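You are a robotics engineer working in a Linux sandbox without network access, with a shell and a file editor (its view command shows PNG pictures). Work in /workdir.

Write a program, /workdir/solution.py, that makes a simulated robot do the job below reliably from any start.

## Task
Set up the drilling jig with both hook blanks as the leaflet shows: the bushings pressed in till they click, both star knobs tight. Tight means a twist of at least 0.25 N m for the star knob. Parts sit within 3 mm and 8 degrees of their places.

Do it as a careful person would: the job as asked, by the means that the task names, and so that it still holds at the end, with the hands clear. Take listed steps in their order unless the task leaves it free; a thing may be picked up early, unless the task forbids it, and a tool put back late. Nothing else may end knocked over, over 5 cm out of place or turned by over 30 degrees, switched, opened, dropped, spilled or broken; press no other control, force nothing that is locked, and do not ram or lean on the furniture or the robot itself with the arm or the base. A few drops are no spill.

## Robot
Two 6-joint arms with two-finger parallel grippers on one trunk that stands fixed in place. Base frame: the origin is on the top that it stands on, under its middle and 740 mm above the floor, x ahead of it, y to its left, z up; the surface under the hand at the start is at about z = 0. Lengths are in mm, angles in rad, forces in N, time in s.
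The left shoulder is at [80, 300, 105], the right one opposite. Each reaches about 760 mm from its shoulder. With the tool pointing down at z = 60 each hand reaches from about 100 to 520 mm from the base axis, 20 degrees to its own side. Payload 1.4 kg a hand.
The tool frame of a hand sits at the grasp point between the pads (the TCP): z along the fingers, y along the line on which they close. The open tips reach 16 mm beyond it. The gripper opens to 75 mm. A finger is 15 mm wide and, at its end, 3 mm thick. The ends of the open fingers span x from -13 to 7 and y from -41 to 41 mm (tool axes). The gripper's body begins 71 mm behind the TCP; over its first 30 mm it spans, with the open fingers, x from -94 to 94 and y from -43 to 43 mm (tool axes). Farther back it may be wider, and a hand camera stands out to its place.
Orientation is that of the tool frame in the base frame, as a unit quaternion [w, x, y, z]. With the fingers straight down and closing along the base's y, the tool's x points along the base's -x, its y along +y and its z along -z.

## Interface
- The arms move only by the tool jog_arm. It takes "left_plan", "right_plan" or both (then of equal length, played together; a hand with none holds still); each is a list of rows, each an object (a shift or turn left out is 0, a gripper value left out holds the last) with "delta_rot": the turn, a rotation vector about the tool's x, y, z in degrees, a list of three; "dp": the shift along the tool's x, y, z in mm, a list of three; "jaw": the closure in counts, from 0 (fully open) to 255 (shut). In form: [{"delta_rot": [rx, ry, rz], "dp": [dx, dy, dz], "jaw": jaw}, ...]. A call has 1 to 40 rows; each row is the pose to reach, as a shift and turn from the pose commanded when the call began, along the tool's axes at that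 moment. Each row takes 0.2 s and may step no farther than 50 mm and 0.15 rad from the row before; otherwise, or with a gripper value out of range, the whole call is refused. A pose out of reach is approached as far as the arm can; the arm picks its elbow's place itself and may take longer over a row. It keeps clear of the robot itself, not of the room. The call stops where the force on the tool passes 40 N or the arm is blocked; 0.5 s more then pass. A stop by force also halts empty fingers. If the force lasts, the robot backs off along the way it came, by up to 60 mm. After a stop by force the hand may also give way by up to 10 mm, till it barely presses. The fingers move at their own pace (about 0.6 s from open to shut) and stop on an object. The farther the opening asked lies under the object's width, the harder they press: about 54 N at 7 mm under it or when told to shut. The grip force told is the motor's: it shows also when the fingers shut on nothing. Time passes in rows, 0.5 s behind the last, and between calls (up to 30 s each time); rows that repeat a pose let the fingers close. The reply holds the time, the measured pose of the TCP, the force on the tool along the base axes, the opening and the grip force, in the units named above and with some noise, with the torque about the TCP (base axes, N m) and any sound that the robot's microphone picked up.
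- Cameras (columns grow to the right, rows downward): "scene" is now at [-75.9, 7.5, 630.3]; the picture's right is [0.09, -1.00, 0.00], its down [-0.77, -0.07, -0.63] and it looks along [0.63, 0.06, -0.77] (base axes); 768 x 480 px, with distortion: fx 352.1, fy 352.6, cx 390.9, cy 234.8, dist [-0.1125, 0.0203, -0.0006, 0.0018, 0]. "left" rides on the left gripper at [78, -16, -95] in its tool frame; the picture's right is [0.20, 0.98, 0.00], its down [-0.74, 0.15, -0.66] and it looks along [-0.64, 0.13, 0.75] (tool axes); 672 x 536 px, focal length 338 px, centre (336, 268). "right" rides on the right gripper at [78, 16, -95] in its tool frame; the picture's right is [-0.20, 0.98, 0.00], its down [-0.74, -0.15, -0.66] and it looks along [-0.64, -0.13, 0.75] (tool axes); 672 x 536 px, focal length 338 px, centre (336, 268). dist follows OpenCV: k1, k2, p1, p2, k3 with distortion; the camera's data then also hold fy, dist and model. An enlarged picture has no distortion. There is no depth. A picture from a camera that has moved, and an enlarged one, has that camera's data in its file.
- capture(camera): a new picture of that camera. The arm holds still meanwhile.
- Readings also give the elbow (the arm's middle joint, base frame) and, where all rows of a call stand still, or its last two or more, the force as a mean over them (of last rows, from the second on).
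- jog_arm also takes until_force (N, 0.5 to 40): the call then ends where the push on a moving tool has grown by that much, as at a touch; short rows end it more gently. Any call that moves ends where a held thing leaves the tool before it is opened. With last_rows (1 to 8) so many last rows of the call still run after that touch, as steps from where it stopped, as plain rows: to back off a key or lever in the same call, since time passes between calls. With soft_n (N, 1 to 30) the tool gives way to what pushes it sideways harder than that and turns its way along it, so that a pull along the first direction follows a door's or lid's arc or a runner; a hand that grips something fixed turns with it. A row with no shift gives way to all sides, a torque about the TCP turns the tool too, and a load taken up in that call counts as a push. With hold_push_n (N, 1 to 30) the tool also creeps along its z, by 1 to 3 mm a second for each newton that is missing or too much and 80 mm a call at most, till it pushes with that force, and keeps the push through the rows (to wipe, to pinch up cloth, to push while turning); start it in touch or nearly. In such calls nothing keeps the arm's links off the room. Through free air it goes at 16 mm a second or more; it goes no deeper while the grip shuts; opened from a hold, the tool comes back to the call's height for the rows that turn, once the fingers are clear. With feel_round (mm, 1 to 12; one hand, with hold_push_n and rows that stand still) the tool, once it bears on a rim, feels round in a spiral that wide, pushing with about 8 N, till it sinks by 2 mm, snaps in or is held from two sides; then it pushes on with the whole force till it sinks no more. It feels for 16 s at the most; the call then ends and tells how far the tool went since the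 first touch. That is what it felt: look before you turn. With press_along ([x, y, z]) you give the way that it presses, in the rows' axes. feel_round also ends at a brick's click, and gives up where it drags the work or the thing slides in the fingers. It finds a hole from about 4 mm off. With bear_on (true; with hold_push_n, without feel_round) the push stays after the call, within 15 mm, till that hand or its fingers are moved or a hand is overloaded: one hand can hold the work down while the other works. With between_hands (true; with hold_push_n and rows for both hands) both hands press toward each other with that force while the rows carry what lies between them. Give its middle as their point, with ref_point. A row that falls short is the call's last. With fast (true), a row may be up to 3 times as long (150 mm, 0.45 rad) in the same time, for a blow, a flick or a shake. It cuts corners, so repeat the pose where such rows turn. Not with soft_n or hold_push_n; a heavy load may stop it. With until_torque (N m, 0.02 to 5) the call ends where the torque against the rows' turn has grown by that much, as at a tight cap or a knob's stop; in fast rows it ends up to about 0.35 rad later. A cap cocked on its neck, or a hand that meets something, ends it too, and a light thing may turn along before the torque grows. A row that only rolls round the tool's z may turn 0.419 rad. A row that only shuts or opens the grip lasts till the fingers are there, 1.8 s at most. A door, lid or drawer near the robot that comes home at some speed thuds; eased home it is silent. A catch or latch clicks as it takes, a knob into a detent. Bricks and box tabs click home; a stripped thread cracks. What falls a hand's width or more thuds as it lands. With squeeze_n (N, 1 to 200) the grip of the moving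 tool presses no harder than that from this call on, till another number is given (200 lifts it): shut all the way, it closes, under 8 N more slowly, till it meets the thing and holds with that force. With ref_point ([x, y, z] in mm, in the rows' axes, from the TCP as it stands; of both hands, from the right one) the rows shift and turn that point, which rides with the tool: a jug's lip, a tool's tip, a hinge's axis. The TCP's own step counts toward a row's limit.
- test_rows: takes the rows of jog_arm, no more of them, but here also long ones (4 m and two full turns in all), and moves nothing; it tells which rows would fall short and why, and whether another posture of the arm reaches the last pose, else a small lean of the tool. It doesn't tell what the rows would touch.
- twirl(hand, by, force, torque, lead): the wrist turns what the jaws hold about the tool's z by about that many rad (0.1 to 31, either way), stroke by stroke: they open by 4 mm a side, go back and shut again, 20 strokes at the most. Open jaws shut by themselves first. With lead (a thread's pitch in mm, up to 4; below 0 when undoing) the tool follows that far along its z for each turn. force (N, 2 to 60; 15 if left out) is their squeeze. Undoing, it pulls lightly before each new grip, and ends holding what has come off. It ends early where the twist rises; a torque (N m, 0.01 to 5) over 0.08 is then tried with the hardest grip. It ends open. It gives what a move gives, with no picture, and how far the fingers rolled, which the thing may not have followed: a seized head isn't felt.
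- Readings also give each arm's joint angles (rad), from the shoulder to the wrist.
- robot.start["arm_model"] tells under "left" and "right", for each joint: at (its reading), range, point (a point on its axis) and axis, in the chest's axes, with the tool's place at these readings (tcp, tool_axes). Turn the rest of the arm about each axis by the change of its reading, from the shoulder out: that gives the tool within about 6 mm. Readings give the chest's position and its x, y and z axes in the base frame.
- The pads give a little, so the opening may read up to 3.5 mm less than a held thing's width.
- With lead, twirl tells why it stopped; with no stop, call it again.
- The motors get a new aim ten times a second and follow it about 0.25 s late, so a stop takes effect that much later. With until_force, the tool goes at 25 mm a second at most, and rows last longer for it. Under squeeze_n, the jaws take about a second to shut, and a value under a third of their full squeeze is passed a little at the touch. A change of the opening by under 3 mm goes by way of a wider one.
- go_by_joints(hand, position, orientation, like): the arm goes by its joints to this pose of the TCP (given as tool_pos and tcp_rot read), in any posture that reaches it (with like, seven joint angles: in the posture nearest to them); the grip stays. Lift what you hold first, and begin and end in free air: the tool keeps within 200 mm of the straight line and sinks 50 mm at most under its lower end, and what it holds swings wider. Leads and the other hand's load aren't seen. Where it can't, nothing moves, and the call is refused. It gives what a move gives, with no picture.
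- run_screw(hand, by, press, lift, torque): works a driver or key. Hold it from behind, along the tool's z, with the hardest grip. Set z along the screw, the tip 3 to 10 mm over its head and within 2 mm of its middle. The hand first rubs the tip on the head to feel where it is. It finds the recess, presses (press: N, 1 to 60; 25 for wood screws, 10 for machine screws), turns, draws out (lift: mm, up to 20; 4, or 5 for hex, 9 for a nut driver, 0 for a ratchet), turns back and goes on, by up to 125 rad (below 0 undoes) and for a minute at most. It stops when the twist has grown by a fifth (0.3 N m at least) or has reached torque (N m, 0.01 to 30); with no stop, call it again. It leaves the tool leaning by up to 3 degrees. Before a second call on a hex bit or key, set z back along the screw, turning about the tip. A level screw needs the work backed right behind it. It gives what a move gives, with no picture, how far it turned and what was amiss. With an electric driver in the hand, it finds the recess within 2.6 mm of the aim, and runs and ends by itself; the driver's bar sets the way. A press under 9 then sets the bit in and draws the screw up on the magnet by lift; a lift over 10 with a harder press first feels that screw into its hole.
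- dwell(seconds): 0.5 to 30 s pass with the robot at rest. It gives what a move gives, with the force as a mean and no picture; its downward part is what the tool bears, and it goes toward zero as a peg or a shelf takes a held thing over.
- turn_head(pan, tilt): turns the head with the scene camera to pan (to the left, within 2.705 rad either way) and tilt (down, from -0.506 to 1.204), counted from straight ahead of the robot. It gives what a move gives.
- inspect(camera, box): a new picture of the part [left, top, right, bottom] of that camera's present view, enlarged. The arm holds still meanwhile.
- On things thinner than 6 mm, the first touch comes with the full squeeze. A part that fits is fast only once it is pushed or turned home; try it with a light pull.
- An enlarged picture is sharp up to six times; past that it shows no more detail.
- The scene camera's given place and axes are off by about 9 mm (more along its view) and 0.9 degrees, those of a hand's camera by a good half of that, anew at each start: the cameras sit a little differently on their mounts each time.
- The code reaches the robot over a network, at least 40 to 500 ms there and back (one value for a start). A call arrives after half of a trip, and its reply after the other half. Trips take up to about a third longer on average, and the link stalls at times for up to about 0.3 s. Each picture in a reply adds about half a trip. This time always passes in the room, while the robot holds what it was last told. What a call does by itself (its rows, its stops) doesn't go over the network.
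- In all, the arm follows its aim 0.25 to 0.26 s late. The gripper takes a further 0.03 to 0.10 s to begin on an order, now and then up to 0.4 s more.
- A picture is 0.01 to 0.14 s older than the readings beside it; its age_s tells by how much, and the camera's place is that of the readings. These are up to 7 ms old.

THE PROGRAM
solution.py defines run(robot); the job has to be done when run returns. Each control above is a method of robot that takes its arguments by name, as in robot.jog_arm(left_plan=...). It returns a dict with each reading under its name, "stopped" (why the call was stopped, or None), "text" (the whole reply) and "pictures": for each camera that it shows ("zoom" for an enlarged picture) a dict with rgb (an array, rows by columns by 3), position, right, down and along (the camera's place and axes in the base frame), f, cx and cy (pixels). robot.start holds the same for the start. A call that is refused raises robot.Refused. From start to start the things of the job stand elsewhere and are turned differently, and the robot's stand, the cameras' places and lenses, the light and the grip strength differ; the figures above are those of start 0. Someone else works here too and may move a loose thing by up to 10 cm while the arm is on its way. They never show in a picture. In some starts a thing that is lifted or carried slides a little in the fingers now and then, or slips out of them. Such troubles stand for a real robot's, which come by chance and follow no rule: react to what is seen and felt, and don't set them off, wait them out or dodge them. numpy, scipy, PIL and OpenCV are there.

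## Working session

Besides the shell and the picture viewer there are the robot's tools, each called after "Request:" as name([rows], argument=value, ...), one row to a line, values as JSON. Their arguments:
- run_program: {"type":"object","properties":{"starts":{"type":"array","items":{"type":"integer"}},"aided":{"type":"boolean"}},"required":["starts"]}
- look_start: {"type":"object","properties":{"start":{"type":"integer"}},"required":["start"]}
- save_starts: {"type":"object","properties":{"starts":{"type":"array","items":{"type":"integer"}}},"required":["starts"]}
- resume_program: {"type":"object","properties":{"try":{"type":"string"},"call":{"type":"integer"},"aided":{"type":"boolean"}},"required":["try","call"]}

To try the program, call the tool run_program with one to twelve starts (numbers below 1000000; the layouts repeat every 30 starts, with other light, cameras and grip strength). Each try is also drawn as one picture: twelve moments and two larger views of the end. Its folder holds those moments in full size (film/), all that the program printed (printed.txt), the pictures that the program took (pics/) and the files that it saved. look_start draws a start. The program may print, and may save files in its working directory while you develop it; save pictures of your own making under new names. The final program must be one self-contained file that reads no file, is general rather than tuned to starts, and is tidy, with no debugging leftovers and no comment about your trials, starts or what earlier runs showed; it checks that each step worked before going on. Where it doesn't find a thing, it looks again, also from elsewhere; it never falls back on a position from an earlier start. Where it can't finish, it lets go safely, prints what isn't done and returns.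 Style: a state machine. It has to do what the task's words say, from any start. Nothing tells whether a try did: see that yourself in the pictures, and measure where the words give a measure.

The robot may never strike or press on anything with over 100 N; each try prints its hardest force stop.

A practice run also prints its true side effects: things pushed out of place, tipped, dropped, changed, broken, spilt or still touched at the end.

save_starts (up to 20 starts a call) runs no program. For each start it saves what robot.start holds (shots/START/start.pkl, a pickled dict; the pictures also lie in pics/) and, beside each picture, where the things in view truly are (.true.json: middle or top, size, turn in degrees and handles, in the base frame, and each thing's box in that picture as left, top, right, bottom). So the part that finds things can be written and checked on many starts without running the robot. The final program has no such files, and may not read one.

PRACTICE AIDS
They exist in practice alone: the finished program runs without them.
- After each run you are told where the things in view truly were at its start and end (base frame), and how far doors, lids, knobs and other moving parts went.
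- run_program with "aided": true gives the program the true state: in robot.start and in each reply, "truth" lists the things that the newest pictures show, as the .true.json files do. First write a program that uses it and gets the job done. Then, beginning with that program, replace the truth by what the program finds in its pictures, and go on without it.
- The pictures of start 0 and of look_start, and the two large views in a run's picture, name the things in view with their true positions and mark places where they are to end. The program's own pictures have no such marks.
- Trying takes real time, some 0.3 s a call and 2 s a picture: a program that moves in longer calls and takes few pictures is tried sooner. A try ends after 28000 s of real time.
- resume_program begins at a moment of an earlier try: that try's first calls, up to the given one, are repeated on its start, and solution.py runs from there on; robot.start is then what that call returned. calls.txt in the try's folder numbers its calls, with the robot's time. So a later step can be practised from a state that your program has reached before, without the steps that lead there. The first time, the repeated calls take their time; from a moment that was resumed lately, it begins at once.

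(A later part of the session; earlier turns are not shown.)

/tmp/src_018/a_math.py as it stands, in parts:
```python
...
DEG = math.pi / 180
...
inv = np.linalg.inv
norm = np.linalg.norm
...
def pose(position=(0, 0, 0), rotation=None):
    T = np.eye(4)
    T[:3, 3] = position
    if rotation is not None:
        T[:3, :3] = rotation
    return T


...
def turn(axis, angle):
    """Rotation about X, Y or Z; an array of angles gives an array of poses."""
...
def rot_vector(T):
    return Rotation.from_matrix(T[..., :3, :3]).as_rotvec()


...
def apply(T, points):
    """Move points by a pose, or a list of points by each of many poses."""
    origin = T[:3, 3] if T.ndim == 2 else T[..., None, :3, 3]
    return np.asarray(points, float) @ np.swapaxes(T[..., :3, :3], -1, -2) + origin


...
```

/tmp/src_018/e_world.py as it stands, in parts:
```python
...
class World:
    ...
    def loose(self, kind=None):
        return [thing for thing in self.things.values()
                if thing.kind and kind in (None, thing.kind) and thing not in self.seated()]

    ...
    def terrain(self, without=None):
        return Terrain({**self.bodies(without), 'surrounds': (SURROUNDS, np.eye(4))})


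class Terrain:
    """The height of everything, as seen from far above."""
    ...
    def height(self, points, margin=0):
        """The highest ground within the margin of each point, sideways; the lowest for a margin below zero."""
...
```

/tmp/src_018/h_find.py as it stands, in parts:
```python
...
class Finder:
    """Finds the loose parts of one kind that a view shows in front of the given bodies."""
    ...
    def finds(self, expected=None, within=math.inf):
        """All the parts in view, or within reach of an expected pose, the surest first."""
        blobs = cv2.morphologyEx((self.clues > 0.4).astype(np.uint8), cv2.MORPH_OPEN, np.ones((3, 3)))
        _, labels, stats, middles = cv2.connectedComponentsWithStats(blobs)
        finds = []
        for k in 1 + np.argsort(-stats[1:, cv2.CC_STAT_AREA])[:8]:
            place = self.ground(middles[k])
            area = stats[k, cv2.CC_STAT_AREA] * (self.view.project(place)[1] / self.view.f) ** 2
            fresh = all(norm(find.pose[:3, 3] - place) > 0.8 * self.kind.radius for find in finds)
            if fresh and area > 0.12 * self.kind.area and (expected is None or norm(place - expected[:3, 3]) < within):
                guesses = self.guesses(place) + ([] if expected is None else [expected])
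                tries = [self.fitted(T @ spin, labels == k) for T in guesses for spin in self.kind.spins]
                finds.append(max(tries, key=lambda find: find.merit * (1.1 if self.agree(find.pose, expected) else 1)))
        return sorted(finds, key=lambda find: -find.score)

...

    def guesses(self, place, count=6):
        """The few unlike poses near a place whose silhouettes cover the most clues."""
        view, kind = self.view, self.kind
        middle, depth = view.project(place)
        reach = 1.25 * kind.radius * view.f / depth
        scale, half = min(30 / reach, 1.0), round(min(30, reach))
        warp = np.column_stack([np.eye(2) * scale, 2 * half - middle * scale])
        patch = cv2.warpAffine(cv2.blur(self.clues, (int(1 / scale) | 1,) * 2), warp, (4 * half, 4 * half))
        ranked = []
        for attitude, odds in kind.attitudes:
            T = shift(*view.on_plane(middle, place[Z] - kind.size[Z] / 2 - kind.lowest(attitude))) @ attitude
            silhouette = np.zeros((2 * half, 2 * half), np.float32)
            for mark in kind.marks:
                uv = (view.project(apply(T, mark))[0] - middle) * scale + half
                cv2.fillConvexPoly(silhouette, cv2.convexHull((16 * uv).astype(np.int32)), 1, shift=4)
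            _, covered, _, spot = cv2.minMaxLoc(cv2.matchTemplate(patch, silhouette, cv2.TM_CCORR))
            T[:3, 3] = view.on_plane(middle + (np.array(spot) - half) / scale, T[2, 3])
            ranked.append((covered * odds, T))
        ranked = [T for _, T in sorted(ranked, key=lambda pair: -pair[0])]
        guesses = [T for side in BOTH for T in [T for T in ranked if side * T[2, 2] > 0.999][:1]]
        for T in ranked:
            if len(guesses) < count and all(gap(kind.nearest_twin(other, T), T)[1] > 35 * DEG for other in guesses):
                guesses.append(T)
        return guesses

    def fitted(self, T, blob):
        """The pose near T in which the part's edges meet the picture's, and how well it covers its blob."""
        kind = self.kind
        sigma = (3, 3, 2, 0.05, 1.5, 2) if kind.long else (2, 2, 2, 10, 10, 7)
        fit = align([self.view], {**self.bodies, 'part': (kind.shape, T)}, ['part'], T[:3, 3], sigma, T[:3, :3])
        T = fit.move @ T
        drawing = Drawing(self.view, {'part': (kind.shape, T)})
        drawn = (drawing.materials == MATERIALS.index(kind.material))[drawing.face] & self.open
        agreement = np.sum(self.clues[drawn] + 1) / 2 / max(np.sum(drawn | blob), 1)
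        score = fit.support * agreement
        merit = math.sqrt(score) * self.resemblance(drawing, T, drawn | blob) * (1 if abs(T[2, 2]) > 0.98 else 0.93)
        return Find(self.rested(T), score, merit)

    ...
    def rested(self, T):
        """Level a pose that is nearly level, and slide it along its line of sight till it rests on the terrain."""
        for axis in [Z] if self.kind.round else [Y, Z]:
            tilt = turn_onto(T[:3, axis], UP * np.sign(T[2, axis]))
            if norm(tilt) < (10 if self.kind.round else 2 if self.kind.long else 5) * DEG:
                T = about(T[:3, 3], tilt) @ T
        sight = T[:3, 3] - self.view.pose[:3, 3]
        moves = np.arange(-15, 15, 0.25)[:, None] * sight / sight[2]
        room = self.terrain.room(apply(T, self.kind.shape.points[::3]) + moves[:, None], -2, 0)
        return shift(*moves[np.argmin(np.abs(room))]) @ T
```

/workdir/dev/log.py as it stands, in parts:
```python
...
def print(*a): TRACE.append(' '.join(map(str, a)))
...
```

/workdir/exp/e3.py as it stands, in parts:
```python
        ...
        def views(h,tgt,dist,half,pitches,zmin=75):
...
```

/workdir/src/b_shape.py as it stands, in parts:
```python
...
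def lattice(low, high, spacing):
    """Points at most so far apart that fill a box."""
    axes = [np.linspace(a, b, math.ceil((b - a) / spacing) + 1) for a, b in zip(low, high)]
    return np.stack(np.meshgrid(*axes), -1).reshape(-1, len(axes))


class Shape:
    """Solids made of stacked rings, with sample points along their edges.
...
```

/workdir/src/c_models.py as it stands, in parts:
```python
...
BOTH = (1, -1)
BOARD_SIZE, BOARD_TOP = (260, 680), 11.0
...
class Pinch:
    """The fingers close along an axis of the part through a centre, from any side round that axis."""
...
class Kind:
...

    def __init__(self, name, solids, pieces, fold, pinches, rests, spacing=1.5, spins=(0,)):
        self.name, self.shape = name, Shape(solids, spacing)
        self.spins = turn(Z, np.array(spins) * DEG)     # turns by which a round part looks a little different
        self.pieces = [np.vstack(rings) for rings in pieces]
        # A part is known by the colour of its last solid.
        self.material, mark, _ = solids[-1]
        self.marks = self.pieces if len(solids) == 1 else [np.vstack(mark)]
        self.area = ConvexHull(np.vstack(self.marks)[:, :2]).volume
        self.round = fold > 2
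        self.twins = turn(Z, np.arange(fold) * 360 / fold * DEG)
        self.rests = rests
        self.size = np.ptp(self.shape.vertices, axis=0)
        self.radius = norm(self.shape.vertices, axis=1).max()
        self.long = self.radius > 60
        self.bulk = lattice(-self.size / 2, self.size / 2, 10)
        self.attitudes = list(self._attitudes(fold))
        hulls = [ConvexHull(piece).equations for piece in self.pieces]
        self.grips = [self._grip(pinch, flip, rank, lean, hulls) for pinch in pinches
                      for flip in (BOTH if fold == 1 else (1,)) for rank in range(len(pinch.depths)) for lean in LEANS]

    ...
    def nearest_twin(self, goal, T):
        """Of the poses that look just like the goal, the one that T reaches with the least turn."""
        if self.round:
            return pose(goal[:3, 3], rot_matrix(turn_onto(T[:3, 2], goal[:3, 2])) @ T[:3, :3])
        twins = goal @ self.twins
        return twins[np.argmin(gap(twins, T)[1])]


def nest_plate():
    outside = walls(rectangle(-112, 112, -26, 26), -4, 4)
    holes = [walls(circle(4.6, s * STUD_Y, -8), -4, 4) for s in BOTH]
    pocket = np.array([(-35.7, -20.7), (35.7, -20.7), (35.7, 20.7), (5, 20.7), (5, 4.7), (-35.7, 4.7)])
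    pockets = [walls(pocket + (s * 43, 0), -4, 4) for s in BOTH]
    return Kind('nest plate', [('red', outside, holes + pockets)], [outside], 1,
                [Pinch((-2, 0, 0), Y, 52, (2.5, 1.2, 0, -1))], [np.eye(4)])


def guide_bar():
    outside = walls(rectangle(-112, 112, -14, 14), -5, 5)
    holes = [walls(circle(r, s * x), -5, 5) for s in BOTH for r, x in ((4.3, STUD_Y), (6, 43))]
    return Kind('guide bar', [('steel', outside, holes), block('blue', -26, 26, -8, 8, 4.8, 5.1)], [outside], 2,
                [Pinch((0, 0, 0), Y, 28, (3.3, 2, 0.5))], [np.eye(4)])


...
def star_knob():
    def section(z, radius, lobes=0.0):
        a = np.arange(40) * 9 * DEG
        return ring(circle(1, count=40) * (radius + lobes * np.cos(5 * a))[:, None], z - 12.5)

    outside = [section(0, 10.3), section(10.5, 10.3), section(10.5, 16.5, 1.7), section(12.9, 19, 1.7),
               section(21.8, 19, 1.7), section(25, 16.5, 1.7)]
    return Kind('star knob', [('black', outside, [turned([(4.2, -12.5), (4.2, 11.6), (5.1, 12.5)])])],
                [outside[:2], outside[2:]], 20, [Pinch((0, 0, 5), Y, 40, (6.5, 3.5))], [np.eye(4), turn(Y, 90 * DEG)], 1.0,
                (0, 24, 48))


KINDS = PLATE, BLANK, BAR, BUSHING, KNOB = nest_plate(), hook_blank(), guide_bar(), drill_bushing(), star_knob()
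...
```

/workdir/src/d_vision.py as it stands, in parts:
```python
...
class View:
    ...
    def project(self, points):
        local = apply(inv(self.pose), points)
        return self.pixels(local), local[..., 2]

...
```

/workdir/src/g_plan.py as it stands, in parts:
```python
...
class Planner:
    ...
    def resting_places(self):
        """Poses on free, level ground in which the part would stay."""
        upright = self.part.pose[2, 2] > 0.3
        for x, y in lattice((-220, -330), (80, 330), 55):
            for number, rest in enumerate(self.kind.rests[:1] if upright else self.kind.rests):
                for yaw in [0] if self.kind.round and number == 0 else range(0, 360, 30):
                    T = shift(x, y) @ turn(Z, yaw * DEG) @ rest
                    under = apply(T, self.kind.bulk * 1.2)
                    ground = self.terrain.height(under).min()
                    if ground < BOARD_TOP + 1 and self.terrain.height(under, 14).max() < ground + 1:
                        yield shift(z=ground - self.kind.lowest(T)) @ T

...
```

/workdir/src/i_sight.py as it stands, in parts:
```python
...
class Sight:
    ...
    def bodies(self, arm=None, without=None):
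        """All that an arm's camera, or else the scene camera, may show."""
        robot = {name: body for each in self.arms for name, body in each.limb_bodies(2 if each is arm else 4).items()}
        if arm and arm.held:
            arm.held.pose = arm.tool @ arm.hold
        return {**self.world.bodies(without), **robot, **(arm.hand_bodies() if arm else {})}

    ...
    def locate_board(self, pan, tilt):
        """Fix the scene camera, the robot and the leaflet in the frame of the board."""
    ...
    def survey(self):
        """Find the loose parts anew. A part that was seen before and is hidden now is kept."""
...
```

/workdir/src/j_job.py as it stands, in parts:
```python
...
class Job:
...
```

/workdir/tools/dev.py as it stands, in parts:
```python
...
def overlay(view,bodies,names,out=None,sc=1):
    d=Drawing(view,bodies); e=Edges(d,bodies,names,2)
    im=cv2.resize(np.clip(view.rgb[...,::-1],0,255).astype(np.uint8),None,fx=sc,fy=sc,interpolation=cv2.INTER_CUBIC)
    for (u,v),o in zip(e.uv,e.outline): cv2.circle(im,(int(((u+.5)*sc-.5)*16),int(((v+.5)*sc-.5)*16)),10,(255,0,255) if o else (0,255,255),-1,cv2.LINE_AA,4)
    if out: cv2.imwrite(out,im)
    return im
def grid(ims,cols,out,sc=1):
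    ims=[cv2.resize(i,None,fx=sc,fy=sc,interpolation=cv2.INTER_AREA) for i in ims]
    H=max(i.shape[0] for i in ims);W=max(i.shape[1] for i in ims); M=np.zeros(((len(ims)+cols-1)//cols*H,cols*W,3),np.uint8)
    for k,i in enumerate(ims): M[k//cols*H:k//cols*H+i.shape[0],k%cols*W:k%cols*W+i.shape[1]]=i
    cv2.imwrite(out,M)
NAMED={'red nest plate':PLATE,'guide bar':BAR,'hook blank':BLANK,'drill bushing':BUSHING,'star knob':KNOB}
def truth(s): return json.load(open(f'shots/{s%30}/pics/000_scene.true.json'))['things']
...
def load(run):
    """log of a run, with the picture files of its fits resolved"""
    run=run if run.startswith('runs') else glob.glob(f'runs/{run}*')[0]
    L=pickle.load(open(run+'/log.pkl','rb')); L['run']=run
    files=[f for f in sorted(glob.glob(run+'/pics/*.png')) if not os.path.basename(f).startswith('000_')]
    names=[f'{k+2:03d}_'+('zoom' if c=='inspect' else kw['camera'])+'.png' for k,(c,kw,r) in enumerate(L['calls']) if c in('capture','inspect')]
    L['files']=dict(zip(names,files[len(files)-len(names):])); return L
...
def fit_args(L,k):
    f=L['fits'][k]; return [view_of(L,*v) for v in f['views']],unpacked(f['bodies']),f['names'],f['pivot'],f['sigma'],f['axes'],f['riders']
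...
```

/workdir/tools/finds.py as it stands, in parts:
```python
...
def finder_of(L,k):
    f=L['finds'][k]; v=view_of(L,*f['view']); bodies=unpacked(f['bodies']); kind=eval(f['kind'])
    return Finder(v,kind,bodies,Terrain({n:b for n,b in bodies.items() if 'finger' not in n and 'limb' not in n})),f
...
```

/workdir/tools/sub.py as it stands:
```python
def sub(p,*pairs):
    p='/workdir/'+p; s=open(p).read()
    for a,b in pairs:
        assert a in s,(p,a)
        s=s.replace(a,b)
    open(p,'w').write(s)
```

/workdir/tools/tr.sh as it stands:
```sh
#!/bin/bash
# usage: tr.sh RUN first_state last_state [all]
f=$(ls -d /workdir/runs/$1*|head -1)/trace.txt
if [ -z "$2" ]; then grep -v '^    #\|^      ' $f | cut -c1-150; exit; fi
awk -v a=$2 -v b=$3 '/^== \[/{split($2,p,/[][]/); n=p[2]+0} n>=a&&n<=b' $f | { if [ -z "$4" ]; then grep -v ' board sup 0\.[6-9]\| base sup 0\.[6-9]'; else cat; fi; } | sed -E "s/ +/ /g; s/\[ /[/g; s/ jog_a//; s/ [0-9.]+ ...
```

```bash
cd /workdir && cat > tools/resurvey.py <<'E'
# re-runs locate_board + first survey of logged runs; prints finds against the truth. usage: resurvey.py RUN...
exec(open('/workdir/tools/dev.py').read())
def true_things(n):
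    for r in glob.glob(f'runs/01[02]_start{n%30}/log.pkl'):
        L=pickle.load(open(r,'rb'))
        if L.get('truth'): return L['truth']
    return truth(n)
def metas(L):
    m={}
    for f in L['fits']:
        for meta,_ in f['views']: m[meta['file']]=meta
    for f in L.get('finds',[]): m[f['view'][0]['file']]=f['view'][0]
    for meta,*_ in L.get('survey',[]): m[meta['file']]=meta
    return m
class Replay:
    Refused=RuntimeError
    def __init__(s,L):
        s.L=L; s.m=metas(L); ks=[k for k,(c,kw,r) in enumerate(L['calls']) if c=='inspect' and kw['camera']=='scene']
        s.ks=[ks[0]]+[k for k in ks[1:] if L['calls'][k][1]['box'][2]-L['calls'][k][1]['box'][0]<700][:3]; s.start=dict(L['calls'][2][2])
    def turn_head(s,**kw): return {}
    def inspect(s,**kw):
        k=s.ks.pop(0); f=f'{k+2:03d}_zoom.png'; return {**s.L['calls'][k][2],'pictures':{'zoom':{**s.m[f],'rgb':cv2.imread(s.L['files'][f])[...,::-1]}}}
_finds=Finder.finds; got=[]
def finds(self,*a):
    out=_finds(self,*a); got.extend((self.kind,f.pose,f.score) for f in out); return out
Finder.finds=finds
for r in sys.argv[1:]:
    L=load(r); job=Job(Replay(L)); n=int(L['run'].split('start')[1]); tr=true_things(n); b=np.array([o for o in tr if 'board' in o['name']][0]['centre'])*[1,1,0]
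    got.clear(); t=time.time(); job.sight.locate_board(0,.86); job.sight.survey(); line=[]
    for kind in KINDS:
        T=[(np.array(o['centre'])-b,o['tilt']) for o in tr if NAMED.get(o['name']) is kind]; mine=[(P,s) for k,P,s in got if k is kind]
        near=lambda P,c: norm(P[:3,3]-c)<12
        for c,tl in T:
            best=max([(s,P) for P,s in mine if near(P,c)],key=lambda p:p[0],default=None)
            line.append(f'{kind.name.split()[1]} '+(f'{best[0]:.2f}'+(f'(t{tl:.0f}>{math.degrees(math.acos(np.clip(best[1][2,2],-1,1))):.0f})' if abs(tl-math.degrees(math.acos(np.clip(best[1][2,2],-1,1))))>15 else '') if best else f'MISS{c.round()}'))
        line+=[f'[false {kind.name.split()[1]} {s:.2f} {P[:2,3].round()}]' for P,s in mine if s>.3 and not any(near(P,c) for c,_ in T)]
    print(r,f'{time.time()-t:.0f}s',' '.join(line),flush=True)
E
export OMP_NUM_THREADS=1; (python tools/resurvey.py 018_start0 018_start2 018_start4 018_start8 018_start9 018_start13 018_start14 018_start16 012_start1/ 012_start11 > /tmp/a.txt 2>&1 &  python tools/resurvey.py 012_start13 012_start14 012_start16 012_start18 012_start19 012_start2 012_start3 012_start5 012_start7 012_start9 > /tmp/b.txt 2>&1; wait); cat /tmp/a.txt /tmp/b.txt
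```

```text
018_start0 13s plate 0.81 blank 0.92 blank 0.93 [false blank 0.31 [ -77. -174.]] [false blank 0.33 [ -78. -174.]] bar 0.88 bushing 0.95 bushing 0.89(t0>123) knob 0.90 knob 0.84
018_start2 16s plate 0.76 blank 0.96 blank 0.90 [false blank 0.37 [ -72. -174.]] [false blank 0.35 [ -71. -174.]] bar 0.97 bushing 0.93 bushing 0.86 knob 0.75 knob 0.78
018_start4 11s plate 0.82 blank 0.95 blank 0.94 [false blank 0.33 [ -78. -175.]] [false blank 0.34 [ -77. -174.]] bar 0.87 bushing 0.92 bushing 0.90 knob 0.91 knob 0.92
018_start8 14s plate 0.81 blank 0.86 blank 0.89 [false blank 0.48 [ -88. -175.]] [false blank 0.42 [-47. 300.]] [false blank 0.33 [ -77. -174.]] [false blank 0.51 [ -88. -175.]] [false blank 0.32 [ -79. -174.]] bar 0.94 bushing 0.88 bushing 0.84 knob 0.89 knob 0.81
018_start9 17s plate 0.76 blank 0.91 blank 0.94 [false blank 0.36 [ -78. -174.]] [false blank 0.37 [ -78. -174.]] bar 0.91 bushing 0.66 bushing 0.87 knob 0.82 knob 0.90
018_start13 15s plate 0.76 blank 0.97 blank 0.95 [false blank 0.35 [ -77. -174.]] [false blank 0.33 [ -76. -175.]] bar 0.92 bushing 0.91 bushing 0.92 knob 0.91 knob 0.92
018_start14 12s plate 0.77 blank 0.99 blank 0.90 [false blank 0.36 [ -72. -174.]] [false blank 0.84 [-138.   47.]] [false blank 0.37 [ -69. -174.]] bar 0.94 bushing 0.94 bushing 0.93 knob MISS[-137. -265.   21.] knob 0.90
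018_start16 13s plate 0.67 blank 0.93(t90>170) blank 0.86 [false blank 0.37 [ -76. -174.]] [false blank 0.37 [ -78. -173.]] bar 0.94 bushing 0.93 bushing 0.87(t180>82) knob 0.87 knob 0.85
Traceback (most recent call last):
  File "/workdir/tools/resurvey.py", line 28, in <module>
    L=load(r); job=Job(Replay(L)); n=int(L['run'].split('start')[1]); tr=true_things(n); b=np.array([o for o in tr if 'board' in o['name']][0]['centre'])*[1,1,0]
  File "<string>", line 24, in load
FileNotFoundError: [Errno 2] No such file or directory: 'runs/012_start1/film/log.pkl'
012_start13 15s plate 0.81 blank 0.93 blank 0.95 [false blank 0.50 [ -80. -177.]] [false blank 0.34 [ -76. -174.]] [false blank 0.47 [ -87. -175.]] [false blank 0.33 [ -76. -174.]] bar 0.95 bushing 0.91 bushing 0.90 knob 0.91 knob 0.95
012_start14 12s plate 0.79 blank 0.92 blank 0.91 [false blank 0.34 [ -71. -174.]] [false blank 0.33 [ -70. -174.]] bar 0.95 bushing 0.95 bushing 0.93 knob MISS[-137. -265.   21.] knob 0.90
012_start16 10s plate 0.77 blank 0.93 blank 0.86 [false blank 0.50 [ -81. -176.]] [false blank 0.32 [ -72. -178.]] [false blank 0.39 [ -80. -178.]] [false blank 0.37 [ -77. -174.]] bar 0.92 bushing 0.90 bushing 0.82 knob MISS[ 147. -359.   13.] knob 0.89
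012_start18 11s plate 0.75 blank 0.97 blank 0.96 [false blank 0.33 [ -77. -174.]] [false blank 0.37 [ -77. -175.]] bar 0.95 bushing 0.79 bushing 0.90 knob 0.90 knob 0.90
012_start19 11s plate 0.87 blank 0.68 blank MISS[ 60. 378.  10.] bar 0.94 bushing 0.90 bushing 0.92 [false bushing 0.45 [ 48. 356.]] knob 0.84 knob 0.79 [false knob 0.86 [ 133. -262.]]
012_start2 16s plate 0.72 blank 0.96 blank 0.90 [false blank 0.34 [ -66. -174.]] [false blank 0.34 [ -68. -174.]] bar 0.94 bushing 0.89 bushing 0.89 knob 0.65 knob 0.80
012_start3 19s plate 0.83 blank 0.89 blank 0.91 [false blank 0.35 [ -75. -175.]] [false blank 0.33 [ -75. -174.]] bar 0.94 bushing 0.87 bushing 0.93 knob 0.89 knob 0.85
012_start5 14s plate 0.76 blank 0.86 blank 0.98 [false blank 0.35 [ -77. -174.]] [false blank 0.37 [ -77. -174.]] bar 0.93 bushing 0.88 bushing 0.91 knob 0.86 knob 0.88
012_start7 18s plate 0.80 blank 0.97 blank 0.96 [false blank 0.36 [ -75. -174.]] [false blank 0.35 [ -75. -174.]] bar 0.94 bushing MISS[-150. -323.    9.] bushing 0.92 knob 0.86 knob 0.88
012_start9 20s plate 0.83 blank 0.91 blank 0.90 [false blank 0.35 [ -78. -174.]] [false blank 0.35 [ -78. -174.]] bar 0.94 bushing 0.57(t156>18) bushing 0.93 knob 0.77(t0>157) knob 0.90
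```

```bash
cd /workdir && cat > /tmp/t.py <<'E'
src=open('/workdir/tools/resurvey.py').read().split("for r in sys.argv[1:]:")[0]
exec(src)
ims=[]
for r in ['012_start19','018_start14','012_start16']:
    L=load(r); job=Job(Replay(L)); views=[]
    _c=job.sight.closer
    job.sight.closer=lambda *a:(views.append(_c(*a)),views[-1])[1]
    job.sight.locate_board(0,.86); job.sight.survey()
    n=int(L['run'].split('start')[1]); tr=true_things(n); b=np.array([o for o in tr if 'board' in o['name']][0]['centre'])*[1,1,0]
    print(r,[(o['name'],(o['centre']-b).round(),o['tilt']) for o in tr if o['name'] in NAMED])
    print([(p.name,p.pose[:3,3].round()) for p in job.world.loose()])
    for v in (views[0],views[2]): ims.append(overlay(v,job.sight.bodies(),[p.name for p in job.world.loose()]))
grid(ims,2,'/tmp/m.png')
E
OMP_NUM_THREADS=1 python /tmp/t.py
```

```text
012_start19 [('red nest plate', array([  0., 200.,  23.]), 0), ('guide bar', array([   0., -180.,   24.]), 0), ('hook blank', array([-171.,  213.,   10.]), 0), ('hook blank', array([ 60., 378.,  10.]), 0), ('drill bushing', array([  -7., -372.,    9.]), 0), ('star knob', array([  47., -389.,   13.]), 0), ('drill bushing', array([-102., -249.,   20.]), 0), ('star knob', array([ 143., -264.,   13.]), 0)]
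[('nest plate 0', array([  1., 201.,  23.])), ('hook blank 0', array([-170.,  214.,    9.])), ('guide bar 0', array([   1., -180.,   24.])), ('drill bushing 0', array([-102., -248.,   20.])), ('drill bushing 1', array([  -7., -372.,    9.])), ('star knob 0', array([ 133., -262.,   23.])), ('star knob 1', array([  47., -389.,   12.]))]
018_start14 [('red nest plate', array([  0., 200.,  23.]), 0), ('guide bar', array([   0., -180.,   24.]), 0), ('hook blank', array([-124.,   61.,   21.]), 0), ('hook blank', array([-29., 333.,  21.]), 0), ('drill bushing', array([  21., -332.,   20.]), 0), ('star knob', array([-137., -265.,   21.]), 99), ('drill bushing', array([111., -22.,  20.]), 0), ('star knob', array([ -10., -283.,   24.]), 0)]
[('nest plate 0', array([  2., 200.,  23.])), ('hook blank 0', array([-123.,   62.,   20.])), ('hook blank 1', array([-26., 333.,  20.])), ('guide bar 0', array([   1., -180.,   24.])), ('drill bushing 0', array([  21., -332.,   20.])), ('drill bushing 1', array([112., -22.,  20.])), ('star knob 0', array([ -10., -283.,   24.]))]
012_start16 [('red nest plate', array([  0., 200.,  23.]), 0), ('guide bar', array([   0., -180.,   24.]), 0), ('hook blank', array([153., 337.,  20.]), 90), ('hook blank', array([ 20., 387.,  10.]), 0), ('drill bushing', array([ -68., -254.,   20.]), 0), ('star knob', array([ 147., -359.,   13.]), 0), ('drill bushing', array([161., -50.,   9.]), 180), ('star knob', array([-116., -124.,   24.]), 0)]
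[('nest plate 0', array([  0., 201.,  23.])), ('hook blank 0', array([153., 338.,  20.])), ('hook blank 1', array([ 20., 388.,   9.])), ('guide bar 0', array([   1., -180.,   24.])), ('drill bushing 0', array([ -68., -254.,   20.])), ('drill bushing 1', array([162., -50.,   9.])), ('star knob 0', array([-115., -124.,   23.]))]
```

View /tmp/m.png

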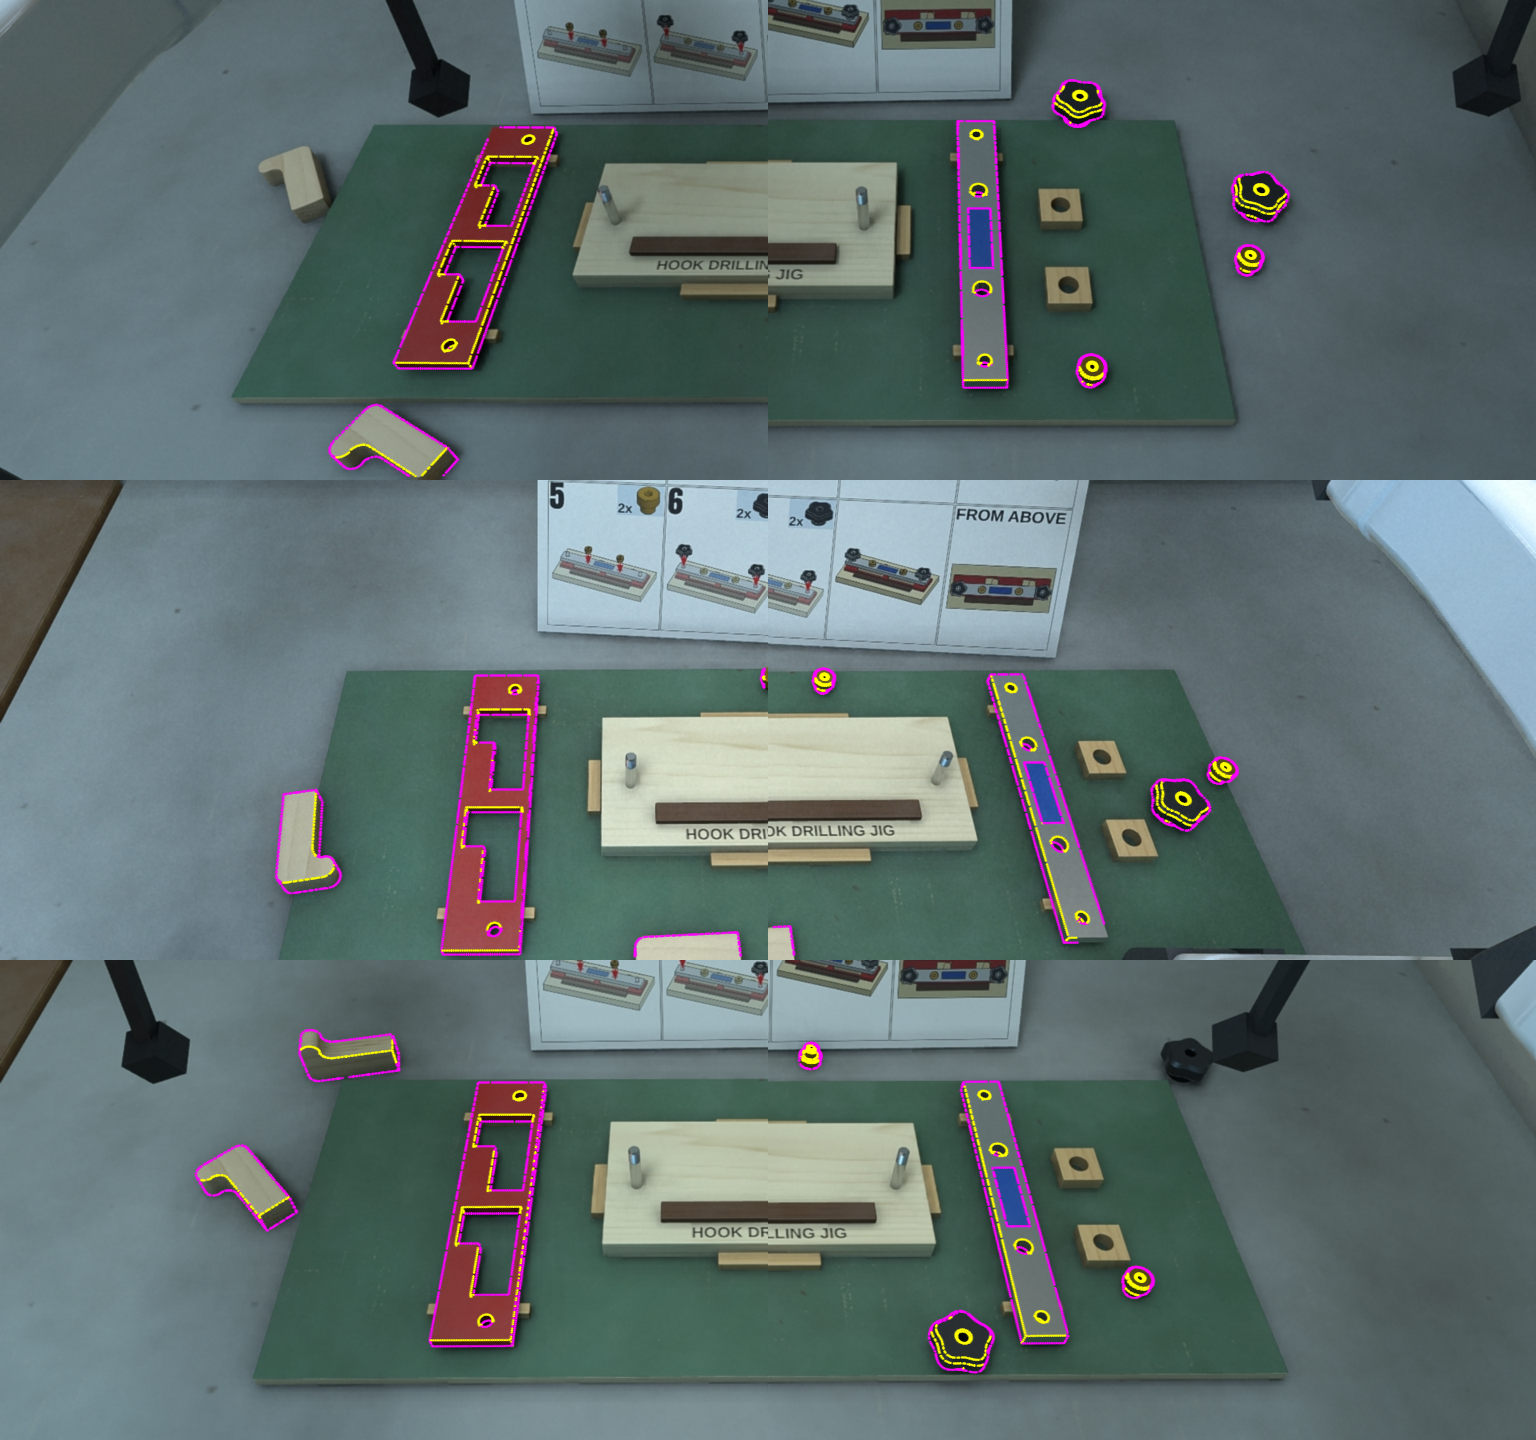

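```bash
cd /workdir && python - <<'E'
exec(open('tools/sub.py').read())
sub('src/c_models.py',
("""    def __init__(self, name, solids, pieces, fold, pinches, rests, spacing=1.5, spins=(0,)):
        self.name, self.shape = name, Shape(solids, spacing)
        self.spins = turn(Z, np.array(spins) * DEG)     # turns by which a round part looks a little different
""","""    def __init__(self, name, solids, pieces, fold, pinches, rests, spacing=1.5, spins=(np.eye(4),)):
        self.name, self.shape = name, Shape(solids, spacing)
        self.spins = spins      # turns that its silhouette does not tell apart
"""),
("""def nest_plate():
""","""ROLLS = turn(X, np.array([0, 22, -22, 45, -45]) * DEG)


def long_pinches(middle, width, depths):
    return [Pinch((middle, 0, 0), Y, width, depths), *(Pinch((s * 45, 0, 0), Y, width, depths[::2], False) for s in BOTH)]


def nest_plate():
"""),
("""                [Pinch((-2, 0, 0), Y, 52, (2.5, 1.2, 0, -1))], [np.eye(4)])""","""                long_pinches(-2, 52, (2.5, 1.2, 0, -1)), [np.eye(4)], spins=ROLLS)"""),
("""                [Pinch((0, 0, 0), Y, 28, (3.3, 2, 0.5))], [np.eye(4)])""","""                long_pinches(0, 28, (3.3, 2, 0.5)), [np.eye(4)], spins=ROLLS)"""),
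("""                (0, 24, 48))""","""                turn(Z, np.array([0, 24, 48]) * DEG))"""))
sub('src/h_find.py',
("""                guesses = self.guesses(place) + ([] if expected is None else [expected])""","""                guesses = self.guesses(place, 2 if self.kind.long else 6) + ([] if expected is None else [expected])"""),
("    def guesses(self, place, count=6):","    def guesses(self, place, count):"),
("sigma = (3, 3, 2, 0.05, 1.5, 2) if kind.long","sigma = (3, 3, 3, 6, 3, 2) if kind.long"),
("""        score = fit.support * agreement
""","""        whole = cv2.contourArea(cv2.convexHull(self.view.project(apply(T, np.vstack(kind.marks)))[0].astype(np.float32)))
        score = fit.support * agreement * min(2.5 * drawn.sum() / (whole + 1), 1)
"""))
sub('src/g_plan.py',
("lattice((-220, -330), (80, 330), 55)","lattice((-200, -330), (100, 330), 55)"),
("""                    under = apply(T, self.kind.bulk * 1.2)
                    ground = self.terrain.height(under).min()
                    if ground < BOARD_TOP + 1 and self.terrain.height(under, 14).max() < ground + 1:""",
"""                    ground = self.terrain.height(apply(T, self.kind.bulk * (0.6 if self.kind.long else 1.2))).min()
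                    if ground < BOARD_TOP + 1 and self.terrain.height(apply(T, self.kind.bulk), 18).max() < ground + 1:"""))
E
cat > /tmp/t.py <<'E'
exec(open('/workdir/tools/finds.py').read().split("if __name__")[0])
ims=[]
for r in sys.argv[1:]:
    L=load(r)
    for k,f in enumerate(L['fits']):
        n=f['names'][0]
        if n.startswith(('nest plate','guide bar')) and np.allclose(f['sigma'][:2],3):
            views,bodies,*_=fit_args(L,k); kind=PLATE if 'nest' in n else BAR; T=bodies.pop(n)[1]; old=f['move']@T
            F=Finder(views[0],kind,bodies,Terrain({n:b for n,b in bodies.items() if 'finger' not in n and 'limb' not in n})); t=time.time(); out=F.finds(T,140)
            print(r,k,n,f"old {f['support']:.2f} {time.time()-t:.0f}s",[(round(o.score,2),(inv(old)@kind.nearest_twin(o.pose,old))[:3,3].round(1),(rot_vector(inv(old)@kind.nearest_twin(o.pose,old))/DEG).round(1)) for o in out],flush=True)
            if out and f['support']<.6: ims.append(overlay(views[0],{**bodies,'p':(kind.shape,out[0].pose)},['p']))
if ims: grid(ims[:6],3,'/tmp/m.png',.8)
E
export OMP_NUM_THREADS=1; (python /tmp/t.py 018_start13 018_start0 018_start2 018_start4 > /tmp/a.txt 2>&1 & python /tmp/t.py 018_start8 018_start9 018_start14 018_start16 016_start0 > /tmp/b.txt 2>&1; wait); cat /tmp/a.txt /tmp/b.txt
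```

```text
018_start13 199 nest plate 0 old 0.86 2s [(np.float64(0.53), array([ 0.1,  0. , -0.1]), array([ 0. ,  0.1, -0. ]))]
018_start0 163 nest plate 0 old 0.82 1s [(np.float64(0.59), array([ 0.2,  0. , -0.2]), array([0. , 0.1, 0. ]))]
018_start0 242 guide bar 0 old 0.95 2s [(np.float64(0.95), array([ 0.1, -0. , -0.1]), array([ 0. ,  0.1, -0. ]))]
018_start0 277 guide bar 0 old 0.96 2s [(np.float64(0.98), array([ 0.5,  0.2, -0.6]), array([ 1.1, -0.1, -0. ]))]
018_start2 205 nest plate 0 old 0.77 1s [(np.float64(0.77), array([ 0.1, -0. ,  0.1]), array([ 0. , -0.3,  0. ]))]
018_start2 303 guide bar 0 old 0.92 2s [(np.float64(0.95), array([ 0.3, -0. , -0.4]), array([-0. , -0.1, -0. ]))]
018_start2 429 guide bar 0 old 0.90 2s [(np.float64(0.96), array([ 0.2, -0. , -0.2]), array([-0. , -0.1, -0. ]))]
018_start4 151 nest plate 0 old 0.81 1s [(np.float64(0.59), array([-0. , -0. ,  0.1]), array([0. , 0.1, 0. ]))]
018_start4 229 guide bar 0 old 0.96 2s [(np.float64(0.96), array([-0.2, -0. ,  0.3]), array([-2.1,  0.2, -0. ]))]
018_start4 255 guide bar 0 old 0.76 2s [(np.float64(0.89), array([-0.3,  0.2,  0.4]), array([ 2.2,  0.1, -0.1]))]
018_start4 257 guide bar 0 old 0.94 2s [(np.float64(0.9), array([-0.6,  0.4,  0.9]), array([ 2.3,  0.4, -0.2]))]
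018_start8 187 nest plate 0 old 0.87 1s [(np.float64(0.52), array([ 0., -0., -0.]), array([ 0. ,  0.2, -0. ]))]
018_start8 559 guide bar 0 old 0.93 2s [(np.float64(0.94), array([ 0. , -0.1, -0.1]), array([0. , 0.1, 0. ]))]
018_start9 229 nest plate 0 old 0.77 2s [(np.float64(0.61), array([ 0.1,  0. , -0.1]), array([ 0., -0.,  0.]))]
018_start9 313 guide bar 0 old 0.89 2s [(np.float64(0.93), array([-0.1, -0.1,  0.1]), array([ 0. ,  0.1, -0. ]))]
018_start14 151 nest plate 0 old 0.75 2s [(np.float64(0.76), array([-0., -0.,  0.]), array([ 0. , -0.2,  0. ]))]
018_start14 302 guide bar 0 old 0.96 2s [(np.float64(0.97), array([ 0., -0.,  0.]), array([ 0. ,  0. , -0.1]))]
018_start14 374 guide bar 0 old 0.95 2s [(np.float64(0.96), array([ 0.2, -0. , -0.4]), array([ 0. , -0.1, -0. ]))]
018_start16 181 nest plate 0 old 0.86 1s [(np.float64(0.64), array([ 0.2,  0. , -0.1]), array([0. , 0.1, 0. ]))]
018_start16 322 guide bar 0 old 0.93 2s [(np.float64(0.94), array([ 0.1,  0. , -0.1]), array([-0. ,  0.1, -0. ]))]
016_start0 163 nest plate 0 old 0.48 1s [(np.float64(0.47), array([-3.2, -1.3,  5.2]), array([0. , 1.5, 0.5]))]
```

```bash
cd /workdir && python - <<'E'
exec(open('tools/sub.py').read())
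sub('src/h_find.py',
("""            if norm(tilt) < (10 if self.kind.round else 2 if self.kind.long else 5) * DEG:""","""            if norm(tilt) < (10 if self.kind.round else 5) * DEG and abs(T[Z, X]) * self.kind.radius < 4:"""))
E
tools/tr.sh 018_start13 | head -40; tools/tr.sh 018_start13 5 12 | grep "fit\|find\|==" | head -40
```

```text
== [0] call 0 t0 ORIENT  
== [1] call 16 t31 SURVEY  
== [2] call 19 t31 CHOOSE  
== [3] call 19 t31 APPROACH nest plate left lean 8 cost 1.4 final True
== [4] call 21 t49 GRASP nest plate left lean 8 cost 1.4 final True
== [5] call 27 t54 CARRY nest plate 
carry: the left arm was stopped: stopped in row 10 (left hand): the held thing left the tool; the commanded pose is now the measured one
== [6] call 28 t57 RECOVER nest plate 
== [7] call 29 t58 SURVEY nest plate 
== [8] call 33 t61 CHOOSE nest plate 
== [9] call 33 t61 SEARCH nest plate 
No nest plate is to be seen.
== [10] call 72 t155 SURVEY nest plate 
== [11] call 76 t159 CHOOSE nest plate 
== [12] call 76 t159 SEARCH nest plate 
No nest plate is to be seen.
== [13] call 115 t252 SURVEY nest plate 
== [14] call 119 t256 CHOOSE nest plate 
== [15] call 119 t256 SEARCH nest plate 
No nest plate is to be seen.
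== [16] call 158 t348 GIVE_UP nest plate 
== [17] call 158 t348 FINISH nest plate 
Not done: the nest plate is not in place; the left blank is not in place; the right blank is not in place; the guide bar is not in place; the left bus
left errors [ 6.04 -4.68 -1.79] [ 0.07 -1.2  -0.02  0.82 -0.03  2.15  0.09 -1.54] mount [ 75.   -14.65 -92.71]
right errors [-11.04  -3.45  -1.1 ] [-0.22 -0.83  0.17  0.29 -0.45 -1.64  0.14 -1.87] mount [  88.64   15.82 -100.66]
== [5] call 27 t54 CARRY nest plate 
== [6] call 28 t57 RECOVER nest plate 
== [7] call 29 t58 SURVEY nest plate 
 find15 032 nest plate
 find16 033 nest plate
 find17 034 nest plate
 find18 032 hook blank 0.6s | 0.97 [-153.5 242.3 9.3] t0 y-104 | 0.95 [106.4 356.5 16.1] t17 y-35
 find19 033 hook blank 1.1s | 0.94 [-153.5 242.3 9.3] t0 y-104 | 0.35 [-77.3 -174.1 38.3] t93 y-174 | 0.23 [-51.8 4.4 45.5] t90 y-86
 find20 034 hook blank 0.7s | 0.33 [-77.6 -174. 38.5] t93 y-174 | 0.23 [-52.6 8. 43. ] t99 y90
 find21 032 guide bar
 find22 033 guide bar 0.3s | 0.88 [0.4 -180.2 23.9] t0 y0
 find23 034 guide bar 0.3s | 0.86 [0.5 -180.3 23.9] t0 y0
 find24 032 drill bushing 0.3s | 0.87 [121.4 43.6 20.1] t0 y-0
 find25 033 drill bushing 0.7s | 0.89 [121.4 43.4 20. ] t0 y-0 | 0.88 [161.6 -327.3 9. ] t0 y1
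 find26 034 drill bushing 0.3s | 0.87 [161.9 -327.3 8.9] t0 y3
 find27 032 star knob 1.4s | 0.17 [-144.3 232.2 36.7] t105 y-76
 find28 033 star knob 6.0s | 0.90 [-95.5 -45.9 23.4] t0 y17 | 0.24 [-151.9 233.1 32.8] t68 y46
 find29 034 star knob 2.8s | 0.92 [-119.7 -327.5 23.5] t0 y-6 | 0.89 [-95.4 -45.9 23.4] t0 y17
== [8] call 33 t61 CHOOSE nest plate 
== [9] call 33 t61 SEARCH nest plate 
 find30 036 nest plate
 find31 038 nest plate
 find32 041 nest plate
 find33 043 nest plate
 find34 046 nest plate
 find35 048 nest plate 0.7s | 0.21 [68.3 134.6 28.5] t0 y-41
 fit439 051 board sup 1.00 n22 [-0.53 1.46 0.09] [0.2 0.08 -0.12]
 find36 051 nest plate
 find37 053 nest plate
 fit441 056 board sup 0.00 n0 [0. 0. 0.] [0. 0. 0.]
 find38 056 nest plate
 find39 058 nest plate
 find40 060 nest plate
 find41 062 nest plate
 find42 065 nest plate
 find43 067 nest plate
 find44 069 nest plate 0.3s | 0.22 [72.8 132.9 28.1] t0 y-41
 fit472 071 board sup 0.00 n0 [0. 0. 0.] [0. 0. 0.]
 find45 071 nest plate
 fit473 073 board sup 0.00 n0 [0. 0. 0.] [0. 0. 0.]
```

```bash
cd /workdir && cat > /tmp/t.py <<'E'
exec(open('/workdir/tools/finds.py').read().split("if __name__")[0])
L=load('018_start13'); ims=[]
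for k in (16,35,44):
    F,f=finder_of(L,k); out=F.finds(); print(k,[(round(o.score,2),o.pose[:3,3].round(1),(Rotation.from_matrix(o.pose[:3,:3]).as_euler('ZYX')/DEG).round()) for o in out])
    ims.append(overlay(F.view,{**F.bodies,'p':(PLATE.shape,out[0].pose)},['p']) if out else F.view.rgb[...,::-1].astype(np.uint8))
    ims.append(cv2.cvtColor(((F.clues+1)*127).astype(np.uint8),cv2.COLOR_GRAY2BGR))
grid(ims,2,'/tmp/m.png')
E
OMP_NUM_THREADS=1 python /tmp/t.py
```

```text
16 [(np.float64(0.91), array([ 54.7, 145.7,  26.4]), array([-42.,  -1., -23.]))]
35 [(np.float64(0.31), array([ 65.7, 137.3,  26.9]), array([-41.,   4., -18.]))]
44 [(np.float64(0.07), array([ 59.2, 143.8,  23.3]), array([139.,   2.,  24.]))]
```

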